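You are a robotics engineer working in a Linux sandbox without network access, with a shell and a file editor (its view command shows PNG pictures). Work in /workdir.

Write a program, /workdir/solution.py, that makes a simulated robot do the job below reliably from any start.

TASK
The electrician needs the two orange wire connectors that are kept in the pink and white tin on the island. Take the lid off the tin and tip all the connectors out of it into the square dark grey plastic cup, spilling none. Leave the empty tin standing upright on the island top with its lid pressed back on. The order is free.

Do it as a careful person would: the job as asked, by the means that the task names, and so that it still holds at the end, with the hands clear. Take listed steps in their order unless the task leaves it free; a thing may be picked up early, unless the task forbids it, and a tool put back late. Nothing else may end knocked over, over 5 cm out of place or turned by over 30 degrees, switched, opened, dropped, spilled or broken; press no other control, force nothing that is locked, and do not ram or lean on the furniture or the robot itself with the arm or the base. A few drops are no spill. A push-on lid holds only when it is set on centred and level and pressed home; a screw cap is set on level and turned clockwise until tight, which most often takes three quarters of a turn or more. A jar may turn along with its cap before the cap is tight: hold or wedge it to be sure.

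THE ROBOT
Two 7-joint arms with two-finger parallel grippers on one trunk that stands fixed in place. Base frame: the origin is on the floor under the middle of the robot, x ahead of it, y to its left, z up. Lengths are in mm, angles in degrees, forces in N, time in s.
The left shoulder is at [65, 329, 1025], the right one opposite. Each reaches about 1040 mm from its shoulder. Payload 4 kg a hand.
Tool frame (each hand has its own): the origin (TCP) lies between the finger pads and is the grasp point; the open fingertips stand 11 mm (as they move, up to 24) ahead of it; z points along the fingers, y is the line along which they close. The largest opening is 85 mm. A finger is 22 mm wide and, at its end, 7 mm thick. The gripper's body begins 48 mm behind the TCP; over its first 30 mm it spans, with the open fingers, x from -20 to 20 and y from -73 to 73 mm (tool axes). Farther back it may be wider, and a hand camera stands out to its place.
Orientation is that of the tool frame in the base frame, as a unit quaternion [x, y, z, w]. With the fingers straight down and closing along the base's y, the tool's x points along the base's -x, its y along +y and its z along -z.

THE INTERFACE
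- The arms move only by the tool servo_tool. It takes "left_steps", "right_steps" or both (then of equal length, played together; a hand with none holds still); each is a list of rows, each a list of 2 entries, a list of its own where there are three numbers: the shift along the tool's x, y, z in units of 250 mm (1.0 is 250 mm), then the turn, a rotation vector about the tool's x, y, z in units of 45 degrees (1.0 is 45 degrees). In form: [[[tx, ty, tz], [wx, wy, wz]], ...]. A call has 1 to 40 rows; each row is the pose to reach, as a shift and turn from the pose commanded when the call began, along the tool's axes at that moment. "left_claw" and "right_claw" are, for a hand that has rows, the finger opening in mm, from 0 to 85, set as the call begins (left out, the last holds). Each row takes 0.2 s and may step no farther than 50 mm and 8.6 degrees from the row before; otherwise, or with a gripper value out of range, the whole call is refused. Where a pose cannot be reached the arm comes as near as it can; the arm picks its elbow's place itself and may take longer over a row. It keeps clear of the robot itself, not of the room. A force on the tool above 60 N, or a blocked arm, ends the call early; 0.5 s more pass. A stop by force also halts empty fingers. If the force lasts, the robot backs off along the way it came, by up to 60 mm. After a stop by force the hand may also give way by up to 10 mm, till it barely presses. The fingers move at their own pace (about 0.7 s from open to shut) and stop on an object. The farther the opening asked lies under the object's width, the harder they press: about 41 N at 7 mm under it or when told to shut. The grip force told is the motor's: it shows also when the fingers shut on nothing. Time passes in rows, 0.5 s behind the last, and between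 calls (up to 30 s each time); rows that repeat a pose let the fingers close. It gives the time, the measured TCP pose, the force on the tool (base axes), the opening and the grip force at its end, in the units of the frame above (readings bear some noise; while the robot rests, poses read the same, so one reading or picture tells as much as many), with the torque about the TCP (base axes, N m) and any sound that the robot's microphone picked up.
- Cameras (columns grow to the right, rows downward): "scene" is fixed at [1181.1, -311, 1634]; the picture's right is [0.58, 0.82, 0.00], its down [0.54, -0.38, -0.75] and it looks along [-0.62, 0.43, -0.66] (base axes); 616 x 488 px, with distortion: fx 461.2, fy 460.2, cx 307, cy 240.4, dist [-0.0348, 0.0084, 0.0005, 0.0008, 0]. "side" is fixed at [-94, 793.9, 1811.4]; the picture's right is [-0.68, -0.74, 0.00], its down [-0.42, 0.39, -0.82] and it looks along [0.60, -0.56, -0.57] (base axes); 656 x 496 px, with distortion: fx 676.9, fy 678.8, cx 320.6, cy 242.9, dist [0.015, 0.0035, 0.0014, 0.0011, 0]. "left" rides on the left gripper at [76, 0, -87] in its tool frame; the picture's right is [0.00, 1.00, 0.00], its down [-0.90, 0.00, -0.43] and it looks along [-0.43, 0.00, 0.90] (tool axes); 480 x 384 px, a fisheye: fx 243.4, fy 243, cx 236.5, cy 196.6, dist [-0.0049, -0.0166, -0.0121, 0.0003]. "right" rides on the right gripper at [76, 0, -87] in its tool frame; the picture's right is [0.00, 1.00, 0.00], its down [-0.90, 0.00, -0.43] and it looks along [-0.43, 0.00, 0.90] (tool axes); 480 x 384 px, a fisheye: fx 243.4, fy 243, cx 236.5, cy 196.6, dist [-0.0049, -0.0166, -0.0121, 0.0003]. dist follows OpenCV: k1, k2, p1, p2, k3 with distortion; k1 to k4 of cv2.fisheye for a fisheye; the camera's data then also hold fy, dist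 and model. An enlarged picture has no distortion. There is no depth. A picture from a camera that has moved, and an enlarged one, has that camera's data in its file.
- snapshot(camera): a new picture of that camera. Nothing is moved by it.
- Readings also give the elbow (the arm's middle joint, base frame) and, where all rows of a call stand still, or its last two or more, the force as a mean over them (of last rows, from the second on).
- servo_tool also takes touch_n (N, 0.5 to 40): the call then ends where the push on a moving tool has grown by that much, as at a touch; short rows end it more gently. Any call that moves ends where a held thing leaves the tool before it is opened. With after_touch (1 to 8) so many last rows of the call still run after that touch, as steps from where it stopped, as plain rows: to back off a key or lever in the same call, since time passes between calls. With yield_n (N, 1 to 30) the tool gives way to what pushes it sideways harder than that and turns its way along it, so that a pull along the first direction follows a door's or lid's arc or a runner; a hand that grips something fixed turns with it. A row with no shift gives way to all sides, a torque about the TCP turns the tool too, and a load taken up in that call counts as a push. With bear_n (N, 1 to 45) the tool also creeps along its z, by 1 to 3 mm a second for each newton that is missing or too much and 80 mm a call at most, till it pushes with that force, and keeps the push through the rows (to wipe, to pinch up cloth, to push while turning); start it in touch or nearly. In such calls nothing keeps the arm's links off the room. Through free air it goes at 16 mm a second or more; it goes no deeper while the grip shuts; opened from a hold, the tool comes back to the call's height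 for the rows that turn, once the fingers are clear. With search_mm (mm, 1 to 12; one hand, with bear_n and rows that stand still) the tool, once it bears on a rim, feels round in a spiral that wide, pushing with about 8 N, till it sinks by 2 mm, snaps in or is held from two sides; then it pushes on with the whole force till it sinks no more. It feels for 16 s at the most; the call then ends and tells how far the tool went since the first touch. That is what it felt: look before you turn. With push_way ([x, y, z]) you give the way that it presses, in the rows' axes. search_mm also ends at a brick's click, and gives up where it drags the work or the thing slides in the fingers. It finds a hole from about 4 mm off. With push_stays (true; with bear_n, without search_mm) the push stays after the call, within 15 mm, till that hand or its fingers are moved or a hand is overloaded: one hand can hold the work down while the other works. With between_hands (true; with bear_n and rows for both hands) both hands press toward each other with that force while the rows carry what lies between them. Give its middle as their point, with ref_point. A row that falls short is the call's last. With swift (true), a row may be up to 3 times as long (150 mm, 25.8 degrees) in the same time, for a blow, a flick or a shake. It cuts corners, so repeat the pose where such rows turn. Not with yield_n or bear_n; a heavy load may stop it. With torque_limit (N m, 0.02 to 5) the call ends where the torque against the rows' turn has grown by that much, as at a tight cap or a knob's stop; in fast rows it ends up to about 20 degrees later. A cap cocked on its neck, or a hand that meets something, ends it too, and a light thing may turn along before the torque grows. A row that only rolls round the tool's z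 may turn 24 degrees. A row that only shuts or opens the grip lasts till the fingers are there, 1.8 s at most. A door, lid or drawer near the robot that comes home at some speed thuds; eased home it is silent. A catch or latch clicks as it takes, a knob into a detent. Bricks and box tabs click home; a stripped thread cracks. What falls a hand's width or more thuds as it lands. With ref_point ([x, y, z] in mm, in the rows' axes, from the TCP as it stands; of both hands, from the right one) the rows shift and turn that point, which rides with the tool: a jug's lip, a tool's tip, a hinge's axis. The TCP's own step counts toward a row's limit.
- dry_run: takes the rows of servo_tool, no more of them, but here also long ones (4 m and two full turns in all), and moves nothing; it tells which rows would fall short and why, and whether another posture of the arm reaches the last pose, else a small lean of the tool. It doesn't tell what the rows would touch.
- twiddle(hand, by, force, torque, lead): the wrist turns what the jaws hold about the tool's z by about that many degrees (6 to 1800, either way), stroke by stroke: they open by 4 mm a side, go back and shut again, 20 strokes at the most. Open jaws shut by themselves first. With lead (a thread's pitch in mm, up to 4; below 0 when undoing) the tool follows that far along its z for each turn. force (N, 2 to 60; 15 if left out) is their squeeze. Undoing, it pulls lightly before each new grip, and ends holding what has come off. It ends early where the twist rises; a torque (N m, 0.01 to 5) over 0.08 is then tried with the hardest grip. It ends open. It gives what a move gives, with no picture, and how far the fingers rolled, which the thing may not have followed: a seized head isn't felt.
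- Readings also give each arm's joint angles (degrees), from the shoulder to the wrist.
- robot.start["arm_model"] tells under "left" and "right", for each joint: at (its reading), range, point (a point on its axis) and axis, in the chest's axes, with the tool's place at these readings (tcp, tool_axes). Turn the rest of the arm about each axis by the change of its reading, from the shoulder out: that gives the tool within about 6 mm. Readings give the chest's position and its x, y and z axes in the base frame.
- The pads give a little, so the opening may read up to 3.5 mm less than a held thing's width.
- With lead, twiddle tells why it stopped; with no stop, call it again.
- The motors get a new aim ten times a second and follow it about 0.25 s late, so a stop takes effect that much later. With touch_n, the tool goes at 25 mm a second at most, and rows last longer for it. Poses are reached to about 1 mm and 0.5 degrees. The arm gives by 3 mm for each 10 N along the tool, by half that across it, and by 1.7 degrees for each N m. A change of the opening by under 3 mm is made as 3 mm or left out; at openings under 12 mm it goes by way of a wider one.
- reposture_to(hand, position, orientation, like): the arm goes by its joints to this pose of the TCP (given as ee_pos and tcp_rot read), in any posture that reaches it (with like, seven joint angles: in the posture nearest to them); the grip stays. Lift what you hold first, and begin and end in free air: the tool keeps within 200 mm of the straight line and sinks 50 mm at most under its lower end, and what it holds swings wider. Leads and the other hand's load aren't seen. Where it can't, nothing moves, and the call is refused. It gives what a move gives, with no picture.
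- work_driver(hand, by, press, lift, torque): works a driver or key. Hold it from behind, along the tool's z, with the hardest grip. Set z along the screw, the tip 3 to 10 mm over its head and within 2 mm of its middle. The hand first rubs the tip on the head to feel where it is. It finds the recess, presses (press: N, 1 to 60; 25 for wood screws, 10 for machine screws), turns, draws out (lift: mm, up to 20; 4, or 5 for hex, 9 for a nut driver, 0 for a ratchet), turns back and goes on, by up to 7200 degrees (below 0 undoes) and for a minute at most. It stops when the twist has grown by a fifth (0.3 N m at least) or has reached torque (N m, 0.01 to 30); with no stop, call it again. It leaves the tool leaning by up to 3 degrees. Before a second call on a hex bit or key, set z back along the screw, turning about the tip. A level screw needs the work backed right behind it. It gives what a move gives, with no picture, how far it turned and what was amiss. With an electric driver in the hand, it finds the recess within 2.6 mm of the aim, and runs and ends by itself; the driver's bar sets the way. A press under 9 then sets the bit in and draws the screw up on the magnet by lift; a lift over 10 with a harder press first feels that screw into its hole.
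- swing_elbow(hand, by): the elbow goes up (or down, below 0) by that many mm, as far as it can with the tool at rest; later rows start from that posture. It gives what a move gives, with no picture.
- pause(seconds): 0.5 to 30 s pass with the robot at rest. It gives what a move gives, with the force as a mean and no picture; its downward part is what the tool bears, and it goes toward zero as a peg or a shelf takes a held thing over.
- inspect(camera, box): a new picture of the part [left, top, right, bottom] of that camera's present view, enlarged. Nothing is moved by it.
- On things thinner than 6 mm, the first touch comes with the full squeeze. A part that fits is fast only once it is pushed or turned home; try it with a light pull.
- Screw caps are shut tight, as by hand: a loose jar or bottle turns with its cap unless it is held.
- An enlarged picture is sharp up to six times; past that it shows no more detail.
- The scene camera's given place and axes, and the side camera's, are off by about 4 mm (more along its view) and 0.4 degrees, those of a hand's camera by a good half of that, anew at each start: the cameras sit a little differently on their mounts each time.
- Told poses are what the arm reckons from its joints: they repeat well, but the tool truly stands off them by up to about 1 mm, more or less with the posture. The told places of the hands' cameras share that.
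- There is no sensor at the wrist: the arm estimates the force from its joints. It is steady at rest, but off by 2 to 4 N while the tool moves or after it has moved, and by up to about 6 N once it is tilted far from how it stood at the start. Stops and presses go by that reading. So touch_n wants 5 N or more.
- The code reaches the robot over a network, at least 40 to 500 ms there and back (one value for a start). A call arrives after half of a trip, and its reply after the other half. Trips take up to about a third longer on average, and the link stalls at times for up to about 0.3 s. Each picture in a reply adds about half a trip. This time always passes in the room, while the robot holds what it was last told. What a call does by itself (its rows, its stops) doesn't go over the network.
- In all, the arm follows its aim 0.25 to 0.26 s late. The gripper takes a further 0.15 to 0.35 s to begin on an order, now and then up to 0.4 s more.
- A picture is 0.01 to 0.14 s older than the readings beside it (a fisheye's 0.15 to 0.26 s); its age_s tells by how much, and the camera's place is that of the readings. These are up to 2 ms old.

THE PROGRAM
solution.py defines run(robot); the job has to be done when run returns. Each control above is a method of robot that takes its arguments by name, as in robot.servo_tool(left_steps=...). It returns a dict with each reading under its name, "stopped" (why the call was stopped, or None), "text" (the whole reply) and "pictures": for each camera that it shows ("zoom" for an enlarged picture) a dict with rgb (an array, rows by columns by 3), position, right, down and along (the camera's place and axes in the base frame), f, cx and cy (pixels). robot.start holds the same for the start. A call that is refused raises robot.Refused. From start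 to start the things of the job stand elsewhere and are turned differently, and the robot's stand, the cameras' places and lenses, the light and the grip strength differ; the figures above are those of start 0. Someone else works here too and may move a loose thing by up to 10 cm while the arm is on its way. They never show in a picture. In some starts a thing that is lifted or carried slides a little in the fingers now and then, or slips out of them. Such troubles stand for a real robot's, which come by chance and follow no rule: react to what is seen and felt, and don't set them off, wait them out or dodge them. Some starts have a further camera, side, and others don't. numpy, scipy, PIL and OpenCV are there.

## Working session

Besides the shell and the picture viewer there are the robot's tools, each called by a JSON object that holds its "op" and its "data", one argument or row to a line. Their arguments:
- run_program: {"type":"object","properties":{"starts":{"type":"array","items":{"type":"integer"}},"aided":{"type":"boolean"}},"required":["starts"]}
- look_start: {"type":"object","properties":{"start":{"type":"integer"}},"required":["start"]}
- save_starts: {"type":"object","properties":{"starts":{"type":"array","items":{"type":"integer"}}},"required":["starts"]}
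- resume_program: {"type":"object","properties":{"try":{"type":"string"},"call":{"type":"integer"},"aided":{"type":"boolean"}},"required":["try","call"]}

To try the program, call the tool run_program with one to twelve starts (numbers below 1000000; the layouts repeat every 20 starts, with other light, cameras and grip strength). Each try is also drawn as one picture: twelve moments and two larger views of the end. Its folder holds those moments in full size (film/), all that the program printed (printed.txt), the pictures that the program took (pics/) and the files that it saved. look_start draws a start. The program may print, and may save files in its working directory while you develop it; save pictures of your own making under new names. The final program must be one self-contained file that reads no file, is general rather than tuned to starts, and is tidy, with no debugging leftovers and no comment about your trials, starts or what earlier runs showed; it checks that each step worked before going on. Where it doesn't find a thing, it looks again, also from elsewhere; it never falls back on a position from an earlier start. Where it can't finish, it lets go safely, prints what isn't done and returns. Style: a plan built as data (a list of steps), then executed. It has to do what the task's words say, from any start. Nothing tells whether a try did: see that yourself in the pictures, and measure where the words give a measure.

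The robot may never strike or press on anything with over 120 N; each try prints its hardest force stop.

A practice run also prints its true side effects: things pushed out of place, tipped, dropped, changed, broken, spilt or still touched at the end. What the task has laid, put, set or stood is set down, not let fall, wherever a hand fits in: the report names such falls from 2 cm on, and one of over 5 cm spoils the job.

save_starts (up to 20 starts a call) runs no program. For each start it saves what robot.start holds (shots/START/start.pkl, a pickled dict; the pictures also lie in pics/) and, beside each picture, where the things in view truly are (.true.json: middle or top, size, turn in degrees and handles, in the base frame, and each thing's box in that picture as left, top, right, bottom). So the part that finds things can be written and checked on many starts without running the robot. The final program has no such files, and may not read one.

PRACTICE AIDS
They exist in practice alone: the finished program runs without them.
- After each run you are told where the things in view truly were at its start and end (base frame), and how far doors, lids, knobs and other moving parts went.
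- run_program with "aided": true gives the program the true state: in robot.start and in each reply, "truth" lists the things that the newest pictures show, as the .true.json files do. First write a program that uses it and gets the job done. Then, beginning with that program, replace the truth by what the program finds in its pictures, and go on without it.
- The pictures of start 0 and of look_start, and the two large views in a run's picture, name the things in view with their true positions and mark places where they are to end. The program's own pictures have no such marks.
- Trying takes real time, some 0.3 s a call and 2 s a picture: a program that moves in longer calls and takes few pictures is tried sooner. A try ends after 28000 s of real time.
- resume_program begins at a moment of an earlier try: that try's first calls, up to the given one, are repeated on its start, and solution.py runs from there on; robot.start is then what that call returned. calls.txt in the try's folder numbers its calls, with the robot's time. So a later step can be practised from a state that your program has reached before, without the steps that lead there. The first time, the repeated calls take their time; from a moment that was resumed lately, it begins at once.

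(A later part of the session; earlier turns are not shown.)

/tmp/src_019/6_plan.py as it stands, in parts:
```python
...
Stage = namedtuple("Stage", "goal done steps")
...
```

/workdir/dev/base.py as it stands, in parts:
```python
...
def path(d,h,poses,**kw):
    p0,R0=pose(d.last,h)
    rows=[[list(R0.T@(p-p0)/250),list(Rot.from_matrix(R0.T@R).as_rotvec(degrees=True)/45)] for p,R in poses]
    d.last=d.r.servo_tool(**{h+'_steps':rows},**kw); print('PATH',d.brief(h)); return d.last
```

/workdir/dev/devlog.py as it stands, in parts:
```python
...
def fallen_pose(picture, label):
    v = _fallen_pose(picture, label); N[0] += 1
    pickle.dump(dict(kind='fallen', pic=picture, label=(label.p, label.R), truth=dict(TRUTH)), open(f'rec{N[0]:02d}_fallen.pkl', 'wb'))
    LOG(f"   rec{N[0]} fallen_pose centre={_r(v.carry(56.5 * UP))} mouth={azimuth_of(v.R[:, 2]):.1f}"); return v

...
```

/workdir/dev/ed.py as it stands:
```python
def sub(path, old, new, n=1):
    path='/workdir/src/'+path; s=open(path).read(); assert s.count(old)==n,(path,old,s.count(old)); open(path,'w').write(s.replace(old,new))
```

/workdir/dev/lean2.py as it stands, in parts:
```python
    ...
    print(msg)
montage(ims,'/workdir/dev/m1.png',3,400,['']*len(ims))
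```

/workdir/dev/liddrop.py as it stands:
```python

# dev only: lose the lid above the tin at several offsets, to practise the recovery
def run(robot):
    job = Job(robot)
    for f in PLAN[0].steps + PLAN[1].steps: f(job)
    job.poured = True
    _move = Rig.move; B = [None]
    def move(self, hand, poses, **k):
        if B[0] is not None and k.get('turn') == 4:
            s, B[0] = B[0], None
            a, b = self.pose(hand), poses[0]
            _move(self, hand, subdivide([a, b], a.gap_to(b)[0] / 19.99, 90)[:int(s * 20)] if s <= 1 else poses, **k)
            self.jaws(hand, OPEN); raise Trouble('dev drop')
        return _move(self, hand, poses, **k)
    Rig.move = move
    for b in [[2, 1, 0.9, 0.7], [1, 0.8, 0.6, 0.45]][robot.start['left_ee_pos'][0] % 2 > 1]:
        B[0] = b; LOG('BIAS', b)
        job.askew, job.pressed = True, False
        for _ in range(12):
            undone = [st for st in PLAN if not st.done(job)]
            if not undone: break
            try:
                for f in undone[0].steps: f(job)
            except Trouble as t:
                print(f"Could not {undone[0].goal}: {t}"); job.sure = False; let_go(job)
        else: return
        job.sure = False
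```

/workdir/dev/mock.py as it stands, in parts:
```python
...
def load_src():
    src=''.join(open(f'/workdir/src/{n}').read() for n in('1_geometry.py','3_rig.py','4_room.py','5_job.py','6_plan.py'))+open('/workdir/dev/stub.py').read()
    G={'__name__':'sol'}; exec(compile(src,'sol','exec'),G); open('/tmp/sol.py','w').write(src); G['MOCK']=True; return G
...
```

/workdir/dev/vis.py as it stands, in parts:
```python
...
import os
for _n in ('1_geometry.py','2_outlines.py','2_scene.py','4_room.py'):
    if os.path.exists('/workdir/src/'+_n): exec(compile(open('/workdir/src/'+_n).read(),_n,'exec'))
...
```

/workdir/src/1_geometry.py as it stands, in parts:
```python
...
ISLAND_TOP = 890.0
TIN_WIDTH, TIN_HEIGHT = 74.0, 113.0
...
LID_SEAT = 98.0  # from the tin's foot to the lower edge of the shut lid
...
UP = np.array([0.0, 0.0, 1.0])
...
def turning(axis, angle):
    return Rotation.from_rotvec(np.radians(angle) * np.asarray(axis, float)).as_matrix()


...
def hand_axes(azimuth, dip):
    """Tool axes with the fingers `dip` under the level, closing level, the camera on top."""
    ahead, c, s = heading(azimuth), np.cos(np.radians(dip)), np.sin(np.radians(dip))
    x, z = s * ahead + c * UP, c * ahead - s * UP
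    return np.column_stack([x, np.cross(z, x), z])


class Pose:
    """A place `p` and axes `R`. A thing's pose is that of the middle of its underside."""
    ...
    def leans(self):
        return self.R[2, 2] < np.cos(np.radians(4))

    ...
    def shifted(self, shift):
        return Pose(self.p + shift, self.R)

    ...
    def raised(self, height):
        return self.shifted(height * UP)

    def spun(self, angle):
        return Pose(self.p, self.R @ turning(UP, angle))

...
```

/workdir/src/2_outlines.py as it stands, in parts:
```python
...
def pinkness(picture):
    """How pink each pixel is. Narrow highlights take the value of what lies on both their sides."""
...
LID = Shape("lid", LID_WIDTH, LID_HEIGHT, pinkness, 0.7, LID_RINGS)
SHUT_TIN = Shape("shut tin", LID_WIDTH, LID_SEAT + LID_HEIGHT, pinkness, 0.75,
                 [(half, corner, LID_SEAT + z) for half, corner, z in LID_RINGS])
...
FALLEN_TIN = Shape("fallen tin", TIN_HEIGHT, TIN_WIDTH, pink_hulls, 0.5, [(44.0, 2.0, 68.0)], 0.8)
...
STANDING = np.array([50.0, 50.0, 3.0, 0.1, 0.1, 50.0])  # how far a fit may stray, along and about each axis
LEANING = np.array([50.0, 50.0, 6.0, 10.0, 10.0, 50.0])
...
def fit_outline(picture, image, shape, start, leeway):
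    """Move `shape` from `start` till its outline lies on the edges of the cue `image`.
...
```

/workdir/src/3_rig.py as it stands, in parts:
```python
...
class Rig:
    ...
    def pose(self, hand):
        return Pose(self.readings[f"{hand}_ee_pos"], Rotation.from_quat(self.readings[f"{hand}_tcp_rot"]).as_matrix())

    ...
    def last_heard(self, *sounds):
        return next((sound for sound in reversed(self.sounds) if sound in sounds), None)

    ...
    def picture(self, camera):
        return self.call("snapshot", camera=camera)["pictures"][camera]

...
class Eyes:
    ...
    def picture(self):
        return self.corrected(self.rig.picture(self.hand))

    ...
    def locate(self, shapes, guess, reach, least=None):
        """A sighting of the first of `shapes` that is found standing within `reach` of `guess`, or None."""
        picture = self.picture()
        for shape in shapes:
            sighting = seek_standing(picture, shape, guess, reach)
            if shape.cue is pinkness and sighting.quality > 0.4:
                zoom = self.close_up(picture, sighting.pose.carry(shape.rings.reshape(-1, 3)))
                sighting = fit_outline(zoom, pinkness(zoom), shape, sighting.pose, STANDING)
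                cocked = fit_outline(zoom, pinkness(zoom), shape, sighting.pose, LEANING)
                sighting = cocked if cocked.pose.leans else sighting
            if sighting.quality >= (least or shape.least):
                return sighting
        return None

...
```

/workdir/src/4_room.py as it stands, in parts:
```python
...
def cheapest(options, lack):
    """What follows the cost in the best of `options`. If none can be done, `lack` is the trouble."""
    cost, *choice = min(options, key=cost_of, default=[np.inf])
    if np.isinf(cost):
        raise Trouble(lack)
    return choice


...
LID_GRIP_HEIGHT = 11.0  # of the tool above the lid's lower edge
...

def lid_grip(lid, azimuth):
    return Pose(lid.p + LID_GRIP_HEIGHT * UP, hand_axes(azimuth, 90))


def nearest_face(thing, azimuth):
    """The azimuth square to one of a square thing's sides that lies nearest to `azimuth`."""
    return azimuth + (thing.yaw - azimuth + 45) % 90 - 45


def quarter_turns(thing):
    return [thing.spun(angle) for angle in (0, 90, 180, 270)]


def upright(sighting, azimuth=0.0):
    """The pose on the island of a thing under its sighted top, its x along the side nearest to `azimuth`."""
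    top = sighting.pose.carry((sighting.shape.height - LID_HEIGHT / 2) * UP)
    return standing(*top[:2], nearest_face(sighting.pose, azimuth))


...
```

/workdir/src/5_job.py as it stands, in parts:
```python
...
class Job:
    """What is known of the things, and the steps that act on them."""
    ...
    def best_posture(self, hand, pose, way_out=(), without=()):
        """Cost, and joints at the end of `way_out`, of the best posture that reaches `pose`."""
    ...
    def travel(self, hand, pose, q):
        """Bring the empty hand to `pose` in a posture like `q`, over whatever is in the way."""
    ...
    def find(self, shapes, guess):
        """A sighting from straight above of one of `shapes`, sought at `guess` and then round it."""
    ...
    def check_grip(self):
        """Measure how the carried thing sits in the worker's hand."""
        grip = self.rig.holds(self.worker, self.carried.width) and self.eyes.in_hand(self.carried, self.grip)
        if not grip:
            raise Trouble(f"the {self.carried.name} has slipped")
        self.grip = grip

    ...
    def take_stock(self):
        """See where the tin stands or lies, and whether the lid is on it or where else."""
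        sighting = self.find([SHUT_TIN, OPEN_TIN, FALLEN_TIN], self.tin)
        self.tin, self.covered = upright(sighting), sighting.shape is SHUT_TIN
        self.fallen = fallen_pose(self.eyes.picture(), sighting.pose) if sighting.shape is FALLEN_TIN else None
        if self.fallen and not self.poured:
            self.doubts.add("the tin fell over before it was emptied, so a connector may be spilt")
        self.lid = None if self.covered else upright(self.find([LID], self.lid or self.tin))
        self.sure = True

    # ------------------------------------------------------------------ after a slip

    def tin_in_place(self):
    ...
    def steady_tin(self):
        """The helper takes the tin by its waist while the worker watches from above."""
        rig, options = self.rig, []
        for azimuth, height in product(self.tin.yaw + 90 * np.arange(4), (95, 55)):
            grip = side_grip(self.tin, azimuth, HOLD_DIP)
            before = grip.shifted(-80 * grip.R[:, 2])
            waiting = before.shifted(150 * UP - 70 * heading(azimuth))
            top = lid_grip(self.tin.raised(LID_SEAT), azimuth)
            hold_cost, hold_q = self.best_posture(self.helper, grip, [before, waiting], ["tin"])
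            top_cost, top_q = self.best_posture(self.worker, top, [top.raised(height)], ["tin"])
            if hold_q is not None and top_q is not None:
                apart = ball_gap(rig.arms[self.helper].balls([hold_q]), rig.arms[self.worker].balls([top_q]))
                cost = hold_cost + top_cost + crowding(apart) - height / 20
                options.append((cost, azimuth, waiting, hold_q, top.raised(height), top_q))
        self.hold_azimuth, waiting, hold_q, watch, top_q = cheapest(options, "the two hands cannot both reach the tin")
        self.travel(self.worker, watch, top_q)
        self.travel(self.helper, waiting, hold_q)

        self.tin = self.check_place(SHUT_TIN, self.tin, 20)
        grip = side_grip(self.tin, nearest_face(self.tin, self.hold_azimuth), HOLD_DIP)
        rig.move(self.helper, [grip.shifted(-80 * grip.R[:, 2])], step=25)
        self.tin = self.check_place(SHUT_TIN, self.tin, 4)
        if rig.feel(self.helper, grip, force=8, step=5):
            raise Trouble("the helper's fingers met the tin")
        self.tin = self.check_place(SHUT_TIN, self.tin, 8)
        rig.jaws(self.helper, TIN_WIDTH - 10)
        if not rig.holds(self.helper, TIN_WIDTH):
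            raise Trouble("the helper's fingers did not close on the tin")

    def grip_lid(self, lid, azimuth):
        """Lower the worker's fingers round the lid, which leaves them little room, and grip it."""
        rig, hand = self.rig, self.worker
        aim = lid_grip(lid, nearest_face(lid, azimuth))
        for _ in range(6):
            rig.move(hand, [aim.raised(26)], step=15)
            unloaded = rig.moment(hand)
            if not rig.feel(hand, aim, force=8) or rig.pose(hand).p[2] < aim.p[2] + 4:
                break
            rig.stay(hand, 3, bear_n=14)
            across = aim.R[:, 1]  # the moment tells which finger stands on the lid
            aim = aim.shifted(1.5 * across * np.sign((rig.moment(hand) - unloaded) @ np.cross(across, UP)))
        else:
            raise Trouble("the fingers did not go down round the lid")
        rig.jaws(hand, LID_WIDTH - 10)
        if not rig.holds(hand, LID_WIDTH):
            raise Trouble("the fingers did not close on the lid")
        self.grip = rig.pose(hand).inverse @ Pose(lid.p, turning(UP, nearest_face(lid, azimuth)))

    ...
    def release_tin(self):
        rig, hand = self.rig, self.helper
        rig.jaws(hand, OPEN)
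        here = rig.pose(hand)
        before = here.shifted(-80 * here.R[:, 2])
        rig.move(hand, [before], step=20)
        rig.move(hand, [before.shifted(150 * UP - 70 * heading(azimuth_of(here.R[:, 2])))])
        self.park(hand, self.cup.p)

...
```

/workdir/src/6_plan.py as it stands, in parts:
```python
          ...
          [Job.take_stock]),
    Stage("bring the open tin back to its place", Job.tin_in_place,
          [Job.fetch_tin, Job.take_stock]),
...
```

```bash
cd /workdir && rm -rf /tmp/src_022 && cp -r src /tmp/src_022 && cat > /tmp/e1.py <<'EOF'
import sys; sys.path.insert(0,'/workdir/dev')
from ed import sub
sub('4_room.py', '''def lid_grip(lid, azimuth):
    return Pose(lid.p + LID_GRIP_HEIGHT * UP, hand_axes(azimuth, 90))
''', '''def lid_grip(lid, azimuth):
    return lid.spun(azimuth - lid.yaw) @ Pose(LID_GRIP_HEIGHT * UP, hand_axes(0, 90))
''')
sub('1_geometry.py', '''    def spun(self, angle):''', '''    def drawn_back(self, distance):
        return self.shifted(-distance * self.R[:, 2])

    def spun(self, angle):''')
sub('3_rig.py', '''                sighting = fit_outline(zoom, pinkness(zoom), shape, sighting.pose, STANDING)
                cocked = fit_outline(zoom, pinkness(zoom), shape, sighting.pose, LEANING)
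''', '''                pink = pinkness(zoom)
                sighting = cocked = fit_outline(zoom, pink, shape, sighting.pose, STANDING)
                for _ in range(2):
                    cocked = fit_outline(zoom, pink, shape, cocked.pose, LEANING)
''')
sub('5_job.py', "grip.shifted(-80 * grip.R[:, 2])", "grip.drawn_back(80)", 2)
sub('5_job.py', "here.shifted(-80 * here.R[:, 2])", "here.drawn_back(80)")
sub('5_job.py', '''        aim = lid_grip(lid, nearest_face(lid, azimuth))
        for _ in range(6):
            rig.move(hand, [aim.raised(26)], step=15)
''', '''        lid = lid.spun(90 * round((azimuth - lid.yaw) / 90))
        aim = lid_grip(lid, lid.yaw)
        for _ in range(6):
            rig.move(hand, [aim.drawn_back(26)], step=15)
''')
sub('5_job.py', "rig.pose(hand).inverse @ Pose(lid.p, turning(UP, nearest_face(lid, azimuth)))", "rig.pose(hand).inverse @ lid")
sub('5_job.py', '''        self.tin, self.covered = upright(sighting), sighting.shape is SHUT_TIN
        self.fallen = fallen_pose(self.eyes.picture(), sighting.pose) if sighting.shape is FALLEN_TIN else None
        if self.fallen and not self.poured:
            self.doubts.add("the tin fell over before it was emptied, so a connector may be spilt")
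        self.lid = None if self.covered else upright(self.find([LID], self.lid or self.tin))
        self.sure = True

    # ------------------------------------------------------------------ after a slip
''', '''        if sighting.shape is SHUT_TIN and not self.covered and self.rig.last_heard("pop", "snap") == "pop":
            self.lid = sighting.pose @ Pose(LID_SEAT * UP)  # it has fallen onto the tin
        else:
            self.tin, self.covered = upright(sighting), sighting.shape is SHUT_TIN
            self.lid = None if self.covered else upright(self.find([LID], self.lid or self.tin))
        self.sure = True

    # ------------------------------------------------------------------ after a slip

    def lid_on_rim(self):
        return self.lid is not None and self.lid.p[2] > ISLAND_TOP + TIN_HEIGHT / 2

    def lift_fallen_lid(self):
        """Take the lid off the tin's rim, leaning the hand as the lid leans."""
        rig, hand, options = self.rig, self.worker, []
        for lid in quarter_turns(self.lid):
            grip = lid_grip(lid, lid.yaw)
            level = Pose(grip.p + 55 * UP, hand_axes(lid.yaw, 90))
            cost, q = self.best_posture(hand, grip, [level], ["tin", "lid"])
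            options.append((cost + 20 * abs(lid.R[2, 1]), lid, level, q))
        lid, level, q = cheapest(options, "the lid is out of reach")
        self.travel(hand, level, q)
        self.grip_lid(lid, lid.yaw)
        self.carried = LID
        rig.move(hand, [rig.pose(hand).raised(30), level], step=8, turn=4)
        self.check_grip()
''')
sub('5_job.py', '''        if sighting.shape is SHUT_TIN and not self.covered and''', '''        self.fallen = fallen_pose(self.eyes.picture(), sighting.pose) if sighting.shape is FALLEN_TIN else None
        if self.fallen and not self.poured:
            self.doubts.add("the tin fell over before it was emptied, so a connector may be spilt")
        if sighting.shape is SHUT_TIN and not self.covered and''')
sub('6_plan.py', '''    Stage("bring the open tin back''', '''    Stage("lift the fallen lid off the tin's rim", lambda job: not job.lid_on_rim(),
          [Job.lift_fallen_lid, Job.lay_lid_down, Job.take_stock]),
    Stage("bring the open tin back''')
EOF
python /tmp/e1.py && ./build.sh log dev/liddrop.py && python -c "import solution" && cat dev/devlog.py && grep -n "lid_grip" src/*.py
```

```text
# ================================================================ development logging
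import pickle, time as _time
TRUTH = {}; N = [0]; _print = print
def LOG(*a):
    with open('log.txt', 'a') as f: _print(*a, file=f)
def print(*a):
    LOG(*a); _print(*a)
def _r(v, n=1): return str(np.round(np.asarray(v, float), n).tolist()).replace(', ', ',')
def _truth(t):
    return ' '.join(f"{x['name'][-3:]}{[int(round(v)) for v in x['centre']]}y{x['yaw']:.0f}t{x['tilt']}".replace(' ', '') for x in t if x['name'] in ('tea tin', 'lid', 'parts cup') or 'conn' in x['name'])
_call = Rig.call; CALLS = [0]; LAST = {}
def call(self, control, **a):
    r = _call(self, control, **a); CALLS[0] += 1
    t = r.get('truth', [])
    for x in t: TRUTH[x['name']] = x
    if control in ('servo_tool', 'reposture_to', 'swing_elbow'):
        h = 'left' if ('left_steps' in a or a.get('hand') == 'left') else 'right'
        o = {k: v for k, v in a.items() if 'steps' not in k and k not in ('position', 'orientation', 'like', 'hand')}
        LOG(f"  #{CALLS[0]} {r['time_s']} {control[:3]} {h[0]} {o or ''} p={r[h+'_ee_pos']} F={r[h+'_ft_force']} M={r[h+'_moment']} w={r[h+'_gripper_width']} q={np.round(r[h+'_joint angles']).astype(int).tolist()} {(r['stopped'] or '')[:110]} {r.get('heard','')} | {_truth(t)}".replace(', ', ','))
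    elif control in ('snapshot', 'inspect'):
        LAST['zoom'] = r['pictures'].get('zoom')
        if control == 'snapshot': LAST['pic'] = list(r['pictures'].values())[0]
    return r
Rig.call = call
def _save(kind, eyes, **d):
    N[0] += 1; P = eyes.rig.pose(eyes.hand)
    pickle.dump(dict(kind=kind, hand=eyes.hand, tool=(P.p, P.R), opening=eyes.rig.opening(eyes.hand), truth=dict(TRUTH), offset=eyes.offset.copy(), **LAST, **d), open(f'rec{N[0]:02d}_{kind}.pkl', 'wb'))
_NM = {'cup': 'parts cup', 'shut tin': 'lid', 'open tin': 'tea tin', 'fallen tin': 'tea tin', 'lid': 'lid'}
_locate = Eyes.locate
def locate(self, shapes, guess, reach, least=None):
    s = _locate(self, shapes, guess, reach, least); shape = s.shape if s else shapes[0]; t = TRUTH.get(_NM[shape.name])
    _save('locate', self, shape=shape.name, guess=(guess.p, guess.R), found=s and (s.pose.p, s.pose.R))
    LOG(f"   rec{N[0]} locate {shape.name}: " + (f"{_r(s.pose.p)} y{s.pose.yaw:.1f} q={s.quality:.2f} moved={_r(s.pose.p[:2]-guess.p[:2])}" + (f" err={_r(s.pose.p[:2]-t['centre'][:2])} {nearest_face(s.pose,t['yaw'])-t['yaw']:.1f}" if t else '') if s else 'NONE'))
    return s
Eyes.locate = locate
_in_hand = Eyes.in_hand
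def in_hand(self, shape, grip):
    g = _in_hand(self, shape, grip); _save('inhand', self, shape=shape.name, grip=(grip.p, grip.R), found=g and (g.p, g.R))
    d = g and grip.inverse @ g
    LOG(f"   rec{N[0]} in_hand {shape.name}: " + (f"change={_r(d.p)} {_r(Rotation.from_matrix(d.R).as_rotvec(degrees=True))} tool_in_thing={_r(g.inverse.p)}" if g else 'NONE'))
    return g
Eyes.in_hand = in_hand
def _wrap(name, show):
    f = globals()[name]
    def g(*a, **k):
        v = f(*a, **k); LOG(f"   {name}: {show(v)}"); return v
    globals()[name] = g
_wrap('orange_share', lambda v: round(v, 4)); _wrap('pad_offset', lambda v: round(v, 2)); _wrap('raised_points', len); _wrap('bare_places', len)
_wrap('pink_places', lambda v: [_r(p.p[:2], 0) for p in v])
_cheapest = cheapest
def cheapest(options, lack):
    import sys
    who = sys._getframe(1).f_code.co_name; c = min([o[0] for o in options], default=np.inf)
    if who == 'choose_pour': LAST['pour'] = c
    else: LOG(f"   {who} cost {c:.1f} of {len(options)} cpu={_time.process_time():.0f}")
    return _cheapest(options, lack)
_choose = Job.choose_pour
def choose_pour(self):
    p = _choose(self); LOG(f"   pour cost {LAST.pop('pour'):.1f} face {p.face:.0f} dip {p.dip} az {p.azimuth:.0f} side {p.side} h {p.height}"); return p
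Job.choose_pour = choose_pour
_Room = Room.__init__
def _init(self, middle, points=()):
    _Room(self, middle, points); LAST['points'] = np.array(points)
Room.__init__ = _init
_without = without_hand
def without_hand(pictures):
    pickle.dump((pictures, dict(TRUTH)), open('survey.pkl', 'wb')); return _without(pictures)
def _step(f):
    def g(job):
        LOG('STEP', f.__name__, f'cpu={_time.process_time():.0f}'); f(job)
        if f.__name__ == 'survey': pickle.dump((LAST.pop('points'), job.bare, job.tin.p, job.cup.p), open('room.pkl', 'wb'))
    return g
for _stage in PLAN: _stage.steps[:] = map(_step, _stage.steps)
LETTING_GO[:] = map(_step, LETTING_GO)
_fallen_pose = fallen_pose
def fallen_pose(picture, label):
    v = _fallen_pose(picture, label); N[0] += 1
    pickle.dump(dict(kind='fallen', pic=picture, label=(label.p, label.R), truth=dict(TRUTH)), open(f'rec{N[0]:02d}_fallen.pkl', 'wb'))
    LOG(f"   rec{N[0]} fallen_pose centre={_r(v.carry(56.5 * UP))} mouth={azimuth_of(v.R[:, 2]):.1f}"); return v

# true clearance of the hand and its load from the things that are not part of the job
JOB = []
_job_init = Job.__init__
def job_init(self, robot): _job_init(self, robot); JOB.append(self)
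Job.__init__ = job_init
_glide = Rig.glide
def glide(self, hand, poses, **k):
    import sys
    job = JOB[0]; poses = list(poses); path = subdivide([self.pose(hand)] + poses, 10, 4)
    B = np.vstack([HAND_BALLS] + ([LID_BALLS] if job.carried is LID and hand == job.worker else []))
    balls = np.vstack([np.c_[p.carry(B[:, :3]), B[:, 3]] for p in path])
    if job.carried is OPEN_TIN and hand == job.worker: balls = np.vstack([balls, tin_balls([p @ job.grip for p in path])])
    for n, t in TRUTH.items():
        if 'size' not in t or 'centre' not in t or n in ('tea tin', 'lid') or 'conn' in n or 'island' in n or t['centre'][2] < 890: continue
        L = standing(*t['centre'][:2], t['yaw']).inverse.carry(balls[:, :3]); h = np.array(t['size']) / 2
        parts = [(h[:2], t['centre'][2] + h[2] - 890)] if 'glue' not in n else [(h[:2], 130), (np.array([14, 14]), 160), (np.array([5, 5]), 185)]
        g = min((np.hypot(np.linalg.norm(np.maximum(np.abs(L[:, :2]) - a + min(a) * .5, 0), axis=1).clip(min(a) * .5) - min(a) * .5, np.maximum(L[:, 2] - top, 0)) - balls[:, 3]).min() for a, top in parts)
        if g < 22:
            f = sys._getframe(1)
            while f.f_code.co_name in ('move', 'feel', 'carry'): f = f.f_back
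            LOG(f"   NEAR {n} {g:.0f} in {f.f_code.co_name}")
    return _glide(self, hand, poses, **k)
Rig.glide = glide
src/4_room.py:77:def lid_grip(lid, azimuth):
src/5_job.py:225:            grip = lid_grip(lid, lid.yaw)
src/5_job.py:276:            top = lid_grip(self.tin.raised(LID_SEAT), azimuth)
src/5_job.py:302:        aim = lid_grip(lid, lid.yaw)
src/5_job.py:476:            grip = lid_grip(self.lid, azimuth)
src/5_job.py:478:            onto = [pose @ lid_grip(ORIGIN, 0) for pose in hooking_lid(seat, arm.shoulder)]
src/5_job.py:488:        self.travel(hand, lid_grip(self.lid, azimuth).raised(150), q)
src/5_job.py:490:        rig.move(hand, [lid_grip(self.lid, self.lid.yaw).raised(55)], step=30)
src/5_job.py:528:            top = lid_grip(self.tin.raised(LID_SEAT), azimuth)
```

{"op": "run_program", "data": {
  "starts": [173,174,175],
  "aided": true
}}

```text
start 173: the program ran to its end; ended at 1025 s after 591 calls; force stops 0; side effects: none; picture: runs/023_start173/film.png
truly, at the start (base frame, mm): tea tin middle [682.0, 210.0, 946.0], turned 90.0 degrees; parts cup middle [855.0, 270.0, 932.0], turned -138.0 degrees; island top top [1000.0, 0.0, 890.0], turned 90.0 degrees; fitting list middle [575.0, -95.0, 893.0], its own corners [[662.0, 58.0, 893.0], [448.0, 28.0, 893.0], [487.0, -248.0, 893.0], [701.0, -218.0, 893.0]], 100% lying open; clipboard middle [577.0, -113.0, 896.0], turned -172.0 degrees; lid middle [682.0, 210.0, 997.0], turned 90.0 degrees; first clipboard clip middle [597.0, -254.0, 908.0], turned to -0.0 degrees (shut 0.0, open 30.0)
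truly, at the end (base frame, mm): tea tin middle [701.0, 189.0, 946.0], turned 97.0 degrees; parts cup middle [855.0, 270.0, 932.0], turned -138.0 degrees; island top top [1000.0, 0.0, 890.0], turned 90.0 degrees; lid middle [698.0, 191.0, 1012.0], turned -172.0 degrees; glue bottle middle [688.0, 427.0, 982.0], turned 55.0 degrees; first clipboard clip middle [597.0, -254.0, 908.0], turned to -0.0 degrees (shut 0.0, open 30.0); clipboard middle [577.0, -113.0, 896.0], turned -172.0 degrees; tape measure middle [793.0, 439.0, 929.0], turned 80.0 degrees; fitting list middle [575.0, -95.0, 893.0], its own corners [[662.0, 58.0, 893.0], [448.0, 28.0, 893.0], [487.0, -248.0, 893.0], [701.0, -218.0, 893.0]], 100% lying open; red tape measure hook middle [797.0, 460.0, 901.0], slid to -0.0 (shut 0.0, open 75.0); island pan unit upper drawer middle [648.0, 272.0, 775.0], slid to 0.0 (shut 0.0, open 454.0)
truly, parts that move: first clipboard clip turns from 0 (shut) to 30 (open) degrees: -0 at the start, -0 to -0 on the way, -0 at the end; red tape measure hook slides from 0 (shut) to 75 (open) mm: -0 at the start, -0 to -0 on the way, -0 at the end; island pan unit upper drawer slides from 0 (shut) to 454 (open) mm: 0 at the start, 0 to 0 on the way, 0 at the end; yellow tape measure hook slides from 0 (shut) to 75 (open) mm: -0 at the start, -0 to -0 on the way, -0 at the end; island pan unit centre drawer slides from 0 (shut) to 454 (open) mm: 0 at the start, 0 to 0 on the way, 0 at the end
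Could not set the lid on the empty tin: dev drop
Could not set the lid on the empty tin: dev drop
Could not set the lid on the empty tin: dev drop
Could not set the lid on the empty tin: dev drop
Could not set the lid on the empty tin: the left hand fell short by 7 mm and 0 degrees
Could not set the lid on the empty tin: the lid did not go down round the tin's rim
While letting go: there is no free place for the lid
While letting go: the left hand fell short by 155 mm and 0 degrees
Could not lift the fallen lid off the tin's rim: the lid is out of reach
Could not lift the fallen lid off the tin's rim: the lid is out of reach

start 174: the program ran to its end; ended at 1014 s after 635 calls; force stops 0; side effects: tea tin/cap on the floor; picture: runs/023_start174/film.png
truly, at the start (base frame, mm): tea tin middle [630.0, 110.0, 946.0], turned 90.0 degrees; parts cup middle [818.0, 194.0, 932.0], turned 120.0 degrees; island top top [1000.0, -50.0, 890.0], turned 90.0 degrees; lid middle [630.0, 110.0, 997.0], turned 90.0 degrees; fitting list middle [575.0, -145.0, 893.0], its own corners [[662.0, 8.0, 893.0], [448.0, -22.0, 893.0], [487.0, -298.0, 893.0], [701.0, -268.0, 893.0]], 100% lying open; clipboard middle [577.0, -163.0, 896.0], turned -172.0 degrees; first clipboard clip middle [597.0, -304.0, 908.0], turned to -0.0 degrees (shut 0.0, open 30.0)
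truly, at the end (base frame, mm): tea tin middle [639.0, 106.0, 946.0], turned 89.0 degrees; parts cup middle [818.0, 194.0, 932.0], turned 120.0 degrees; wire connector middle [651.0, 105.0, 906.0], turned 89.0 degrees; wire connector middle [627.0, 106.0, 906.0], turned 89.0 degrees; island top top [1000.0, -50.0, 890.0], turned 90.0 degrees; first clipboard clip middle [597.0, -304.0, 908.0], turned to -0.0 degrees (shut 0.0, open 30.0); clipboard middle [577.0, -163.0, 896.0], turned -172.0 degrees; fitting list middle [575.0, -145.0, 893.0], its own corners [[662.0, 8.0, 893.0], [448.0, -22.0, 893.0], [487.0, -298.0, 893.0], [701.0, -268.0, 893.0]], 100% lying open; glue bottle middle [688.0, 377.0, 982.0], turned 55.0 degrees
truly, parts that move: first clipboard clip turns from 0 (shut) to 30 (open) degrees: -0 at the start, -0 to -0 on the way, -0 at the end; island pan unit upper drawer slides from 0 (shut) to 454 (open) mm: 0 at the start, 0 to 0 on the way, -0 at the end; yellow tape measure hook slides from 0 (shut) to 75 (open) mm: -0 at the start, -0 to -0 on the way, -0 at the end; island cutlery unit upper drawer slides from 0 (shut) to 454 (open) mm: 0 at the start, 0 to 0 on the way, 0 at the end; island pan unit centre drawer slides from 0 (shut) to 454 (open) mm: 0 at the start, 0 to 0 on the way, 0 at the end
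Could not set the lid on the empty tin: dev drop
Could not set the lid on the empty tin: dev drop
Could not set the lid on the empty tin: dev drop
Could not set the lid on the empty tin: dev drop
Could not find the tin and its lid: no lid was found
Could not find the tin and its lid: no lid was found
Could not find the tin and its lid: no lid was found
Could not find the tin and its lid: no lid was found
Could not find the tin and its lid: no lid was found
Could not find the tin and its lid: no lid was found
Could not find the tin and its lid: no lid was found
Could not find the tin and its lid: no lid was found
Could not find the tin and its lid: no lid was found

start 175: the program ran to its end; ended at 1004 s after 591 calls; force stops 0; side effects: none; picture: runs/023_start175/film.png
truly, at the start (base frame, mm): tea tin middle [588.0, 160.0, 946.0], turned 90.0 degrees; parts cup middle [899.0, 110.0, 932.0], turned -153.0 degrees; island top top [1000.0, -50.0, 890.0], turned 90.0 degrees; lid middle [588.0, 160.0, 997.0], turned 90.0 degrees; fitting list middle [575.0, -145.0, 893.0], its own corners [[662.0, 8.0, 893.0], [448.0, -22.0, 893.0], [487.0, -298.0, 893.0], [701.0, -268.0, 893.0]], 100% lying open; clipboard middle [577.0, -163.0, 896.0], turned -172.0 degrees
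truly, at the end (base frame, mm): tea tin middle [597.0, 157.0, 946.0], turned 88.0 degrees; parts cup middle [899.0, 110.0, 932.0], turned -153.0 degrees; wire connector middle [610.0, 156.0, 906.0], turned 89.0 degrees; wire connector middle [585.0, 157.0, 906.0], turned 89.0 degrees; island top top [1000.0, -50.0, 890.0], turned 90.0 degrees; glue bottle middle [688.0, 378.0, 982.0], turned 55.0 degrees; first clipboard clip middle [597.0, -303.0, 908.0], turned to -0.0 degrees (shut 0.0, open 30.0); clipboard middle [577.0, -163.0, 896.0], turned -172.0 degrees; fitting list middle [575.0, -145.0, 893.0], its own corners [[662.0, 8.0, 893.0], [448.0, -22.0, 893.0], [488.0, -298.0, 893.0], [701.0, -268.0, 893.0]], 100% lying open; lid middle [562.0, -84.0, 902.0], turned 79.0 degrees; tape measure middle [793.0, 389.0, 929.0], turned 80.0 degrees
truly, parts that move: first clipboard clip turns from 0 (shut) to 30 (open) degrees: -0 at the start, -0 to -0 on the way, -0 at the end; island pan unit upper drawer slides from 0 (shut) to 454 (open) mm: 0 at the start, 0 to 0 on the way, 0 at the end; yellow tape measure hook slides from 0 (shut) to 75 (open) mm: -0 at the start, -0 to -0 on the way, -0 at the end; island pan unit centre drawer slides from 0 (shut) to 454 (open) mm: 0 at the start, 0 to 0 on the way, 0 at the end; red tape measure hook slides from 0 (shut) to 75 (open) mm: -0 at the start, -0 to -0 on the way, -0 at the end; island linen unit upper drawer slides from 0 (shut) to 454 (open) mm: 0 at the start, 0 to 0 on the way, 0 at the end
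Could not set the lid on the empty tin: dev drop
Could not set the lid on the empty tin: dev drop
Could not set the lid on the empty tin: stopped in row 7 (left hand): the held thing left the tool; the commanded pose is now the measured one
Could not set the lid on the empty tin: dev drop
Could not set the lid on the empty tin: dev drop
Could not find the tin and its lid: no lid was found
Could not find the tin and its lid: no lid was found
Could not find the tin and its lid: no lid was found
Could not find the tin and its lid: no lid was found
Could not find the tin and its lid: no lid was found
Could not find the tin and its lid: no lid was found
Could not find the tin and its lid: no lid was found
Could not find the tin and its lid: no lid was found
Could not find the tin and its lid: no lid was found
```

```bash
cd /workdir && grep -nE "^(STEP|BIAS|Could|While)|locate|in_hand|pop|snap|thud" runs/023_start173/log.txt | cut -c1-170 | sed -n '1,140p' | grep -vE "STEP (take_lid|put_back|lower_in|clear_)" | tail -100
```

```text
84:STEP set_lid_on cpu=16
86:   rec12 in_hand lid: change=[0.1,0.4,0.6] [-0.0,0.0,0.1] tool_in_thing=[0.2,-0.5,12.2]
87:   rec13 locate open tin: [679.9,211.4,890.8] y-89.3 q=0.98 moved=[0.1,0.6] err=[-1.1,0.4] 0.7
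90:Could not set the lid on the empty tin: dev drop
98:STEP take_stock cpu=17
100:   rec14 locate shut tin: [697.4,191.5,908.6] y-91.3 q=0.98 moved=[17.6,-19.9] err=[25.4,-24.5] 0.7
101:STEP lift_fallen_lid cpu=17
108:   rec15 in_hand lid: change=[1.1,-0.4,0.9] [-0.1,0.1,0.0] tool_in_thing=[-0.6,-0.4,9.8]
109:STEP lay_lid_down cpu=17
116:STEP take_stock cpu=18
118:   rec16 locate open tin: [680.0,211.0,890.7] y-89.5 q=1.00 moved=[0.2,-0.4] err=[-1.0,0.0] 0.5
120:   rec17 locate lid: [553.3,300.3,891.6] y91.9 q=1.00 moved=[-0.1,0.9] err=[-1.7,0.3] -0.1
124:   rec18 locate lid: [553.5,300.4,890.2] y-88.0 q=1.00 moved=[0.2,0.0] err=[-1.5,0.4] -0.0
126:   rec19 locate lid: [553.7,300.5,890.5] y2.0 q=1.00 moved=[0.1,0.1] err=[-1.3,0.5] -0.0
130:   rec20 in_hand lid: change=[0.6,-0.5,-0.1] [-0.1,-0.5,0.0] tool_in_thing=[0.3,-0.2,12.9]
132:   rec21 in_hand lid: change=[-0.1,0.4,0.5] [-0.0,0.6,0.1] tool_in_thing=[0.3,-0.6,12.4]
134:STEP set_lid_on cpu=20
136:   rec22 in_hand lid: change=[0.4,0.0,0.1] [-0.0,0.0,0.0] tool_in_thing=[-0.2,-0.6,12.4]
137:   rec23 locate open tin: [680.1,211.2,890.8] y91.0 q=1.00 moved=[0.1,0.2] err=[-0.9,0.2] 1.0
141:   rec24 in_hand lid: change=[0.1,0.2,-0.1] [0.0,-0.4,0.1] tool_in_thing=[-0.2,-0.7,12.4]
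144:STEP press_lid cpu=20
146:   rec25 locate shut tin: [680.8,208.7,891.9] y-89.2 q=1.00 moved=[0.7,-2.4] err=[-0.2,-0.3] -0.2
150:  #137 233.9 ser l {'bear_n': 15} p=[680.5,208.4,1029.6] F=[-1.1,1.5,13.6] M=[0.07,0.15,0.13] w=0.0 q=[11,49,0,35,0,96,-12]  snap | tin[681,209,946]y91t0 cup[855,270,
156:   rec26 locate shut tin: [680.9,208.6,890.7] y-89.2 q=0.97 moved=[0.1,-0.1] err=[-1.1,0.6] -0.2
159:BIAS 1
160:STEP take_stock cpu=21
162:   rec27 locate shut tin: [680.8,208.6,890.6] y-89.3 q=1.00 moved=[-0.0,0.0] err=[-1.2,0.6] -0.3
163:STEP steady_tin cpu=21
169:   rec28 locate shut tin: [680.4,208.9,890.3] y0.7 q=1.00 moved=[-0.4,0.3] err=[-1.6,0.9] -0.3
171:   rec29 locate shut tin: [680.5,208.9,890.4] y0.6 q=0.98 moved=[0.0,0.0] err=[-1.5,0.9] -0.4
173:   rec30 locate shut tin: [680.4,209.0,890.6] y0.7 q=0.97 moved=[-0.1,0.1] err=[-1.6,1.0] -0.3
175:STEP pull_lid cpu=23
176:   rec31 locate shut tin: [680.2,209.1,890.6] y1.0 q=1.00 moved=[-0.2,0.1] err=[-0.8,0.1] -0.0
180:  #167 281.9 ser l  p=[680.3,209.2,1023.7] F=[0.8,-0.9,-1.3] M=[0.18,0.17,-0.06] w=81.6 q=[15,50,16,34,-12,97,-97]  pop | tin[681,209,946]y91t0 cup[855,270,932]y-138t
182:   rec32 in_hand lid: change=[0.4,1.0,0.2] [0.0,0.1,-0.0] tool_in_thing=[-0.5,-1.3,11.4]
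183:STEP lay_lid_down cpu=23
190:STEP release_tin cpu=24
200:   rec33 locate lid: [576.7,298.3,890.6] y91.0 q=1.00 moved=[-0.7,-1.1] err=[-1.3,0.3] 0.0
202:   rec34 locate lid: [577.0,298.4,890.6] y1.0 q=1.00 moved=[0.3,0.0] err=[-1.0,0.4] 0.0
206:   rec35 in_hand lid: change=[0.8,0.3,0.3] [-0.0,-0.1,-0.0] tool_in_thing=[-0.2,-0.4,12.2]
208:   rec36 in_hand lid: change=[-0.4,0.1,-0.4] [0.0,0.3,0.1] tool_in_thing=[0.1,-0.4,12.7]
210:STEP set_lid_on cpu=25
212:   rec37 in_hand lid: change=[0.1,0.5,-5.3] [-0.0,0.1,0.1] tool_in_thing=[-0.1,-1.0,18.0]
213:   rec38 locate open tin: [680.1,209.6,890.4] y91.1 q=0.98 moved=[-0.0,0.4] err=[-0.9,0.6] 0.1
216:Could not set the lid on the empty tin: dev drop
222:STEP take_stock cpu=25
224:   rec39 locate shut tin: [698.2,190.0,908.3] y-90.5 q=1.00 moved=[18.0,-19.6] err=[25.2,-25.0] 0.5
225:STEP lift_fallen_lid cpu=25
232:   rec40 in_hand lid: change=[0.7,0.6,1.8] [0.1,0.7,0.2] tool_in_thing=[-0.8,-0.4,9.6]
233:STEP lay_lid_down cpu=26
240:STEP take_stock cpu=26
242:   rec41 locate open tin: [680.4,209.0,890.7] y-89.4 q=1.00 moved=[0.3,-0.6] err=[-0.6,-0.0] -0.4
244:   rec42 locate lid: [576.9,298.9,891.3] y3.6 q=1.00 moved=[-0.5,-0.6] err=[-1.1,-0.1] 0.6
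248:   rec43 locate lid: [577.0,299.0,889.9] y3.7 q=1.00 moved=[0.1,0.2] err=[-1.0,0.0] 0.7
250:   rec44 locate lid: [577.0,299.1,890.0] y3.7 q=1.00 moved=[0.0,0.1] err=[-1.0,0.1] 0.7
254:   rec45 in_hand lid: change=[1.3,0.7,-0.2] [-0.1,-0.0,0.0] tool_in_thing=[-1.3,-0.4,12.4]
256:   rec46 in_hand lid: change=[0.3,-0.0,0.1] [-0.0,0.1,0.1] tool_in_thing=[-1.6,-0.4,12.3]
258:STEP set_lid_on cpu=28
260:   rec47 in_hand lid: change=[-0.4,0.0,-0.1] [-0.0,-0.0,0.1] tool_in_thing=[-1.2,-0.5,12.5]
261:   rec48 locate open tin: [680.2,209.4,890.4] y-89.0 q=1.00 moved=[-0.2,0.4] err=[-0.8,0.4] 0.0
265:   rec49 in_hand lid: change=[0.2,-0.1,0.2] [-0.0,-0.1,0.0] tool_in_thing=[-1.4,-0.3,12.3]
268:STEP press_lid cpu=29
270:   rec50 locate shut tin: [681.6,207.2,891.8] y-88.7 q=0.98 moved=[1.4,-2.2] err=[-0.4,0.2] 0.3
274:  #246 421.0 ser l {'bear_n': 15} p=[681.4,207.6,1029.4] F=[-1.0,0.4,13.3] M=[0.12,0.17,0.01] w=0.0 q=[12,49,2,33,-1,97,-12]  snap | tin[683,207,946]y91t0 cup[855,270
280:   rec51 locate shut tin: [682.0,206.9,890.8] y-88.8 q=0.97 moved=[0.4,-0.4] err=[-1.0,-0.1] 0.2
285:BIAS 0.9
286:STEP take_stock cpu=29
288:   rec52 locate shut tin: [681.6,206.9,891.1] y-88.8 q=1.00 moved=[-0.4,0.1] err=[-1.4,-0.1] 0.2
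289:STEP steady_tin cpu=30
295:   rec53 locate shut tin: [681.7,207.0,890.1] y1.1 q=1.00 moved=[0.0,0.1] err=[-1.3,0.0] 0.1
297:   rec54 locate shut tin: [681.7,207.0,890.1] y1.1 q=1.00 moved=[0.0,-0.0] err=[-1.3,0.0] 0.1
299:   rec55 locate shut tin: [681.7,207.0,890.2] y91.2 q=1.00 moved=[-0.0,0.0] err=[-1.3,0.0] 0.2
301:STEP pull_lid cpu=31
302:   rec56 locate shut tin: [680.5,207.4,890.3] y-88.3 q=1.00 moved=[-1.2,0.4] err=[-1.5,0.4] 0.7
306:  #278 472.3 ser l  p=[680.4,207.5,1023.6] F=[2.0,0.0,-3.0] M=[-0.02,0.28,-0.18] w=81.6 q=[16,49,17,35,-13,96,-98]  pop | tin[682,207,946]y92t0 cup[855,270,932]y-138t
308:   rec57 in_hand lid: change=[0.4,1.0,0.4] [0.0,-0.1,-0.0] tool_in_thing=[-0.8,-1.4,11.2]
309:STEP lay_lid_down cpu=31
316:STEP release_tin cpu=32
325:   rec58 locate lid: [576.7,299.7,890.8] y91.7 q=1.00 moved=[-0.8,0.3] err=[-1.3,-0.3] 0.7
327:   rec59 locate lid: [577.2,299.9,890.3] y1.8 q=0.98 moved=[0.6,0.2] err=[-0.8,-0.1] 0.8
331:   rec60 in_hand lid: change=[0.3,0.7,0.2] [-0.0,-0.5,-0.0] tool_in_thing=[-0.0,-0.5,12.3]
333:   rec61 in_hand lid: change=[-0.5,-0.1,-6.1] [-0.0,0.8,0.0] tool_in_thing=[0.2,-0.4,18.4]
335:STEP set_lid_on cpu=33
337:   rec62 in_hand lid: change=[0.1,-0.0,0.7] [-0.0,-0.1,0.0] tool_in_thing=[0.1,-0.4,17.7]
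338:   rec63 locate open tin: [680.6,208.0,890.5] y91.9 q=1.00 moved=[0.1,0.6] err=[-0.4,1.0] -0.1
341:Could not set the lid on the empty tin: dev drop
347:STEP take_stock cpu=33
349:   rec64 locate shut tin: NONE
351:   rec65 locate shut tin: NONE
353:   rec66 locate shut tin: NONE
355:   rec67 locate shut tin: [701.7,207.5,905.2] y89.3 q=0.98 moved=[142.4,-88.7] err=[43.7,0.5] -0.7
357:   rec68 locate shut tin: [700.6,208.2,904.5] y-0.7 q=1.00 moved=[43.4,0.5] err=[42.6,1.2] -0.7
358:STEP lift_fallen_lid cpu=39
365:   rec69 in_hand lid: change=[-0.4,0.7,-3.5] [-0.0,-1.1,0.1] tool_in_thing=[0.7,-0.3,15.1]
366:STEP lay_lid_down cpu=39
373:STEP take_stock cpu=40
375:   rec70 locate open tin: [680.9,208.0,890.9] y-88.4 q=1.00 moved=[0.3,-0.0] err=[-1.1,1.0] -0.4
377:   rec71 locate lid: [576.7,323.2,891.8] y-90.8 q=1.00 moved=[-0.7,-0.3] err=[-1.3,0.2] 0.2
381:   rec72 locate lid: [576.9,323.4,890.1] y-90.7 q=1.00 moved=[0.2,0.2] err=[-1.1,0.4] 0.3
383:   rec73 locate lid: [577.5,323.4,890.3] y-90.7 q=0.98 moved=[0.6,-0.1] err=[-0.5,0.4] 0.3
```

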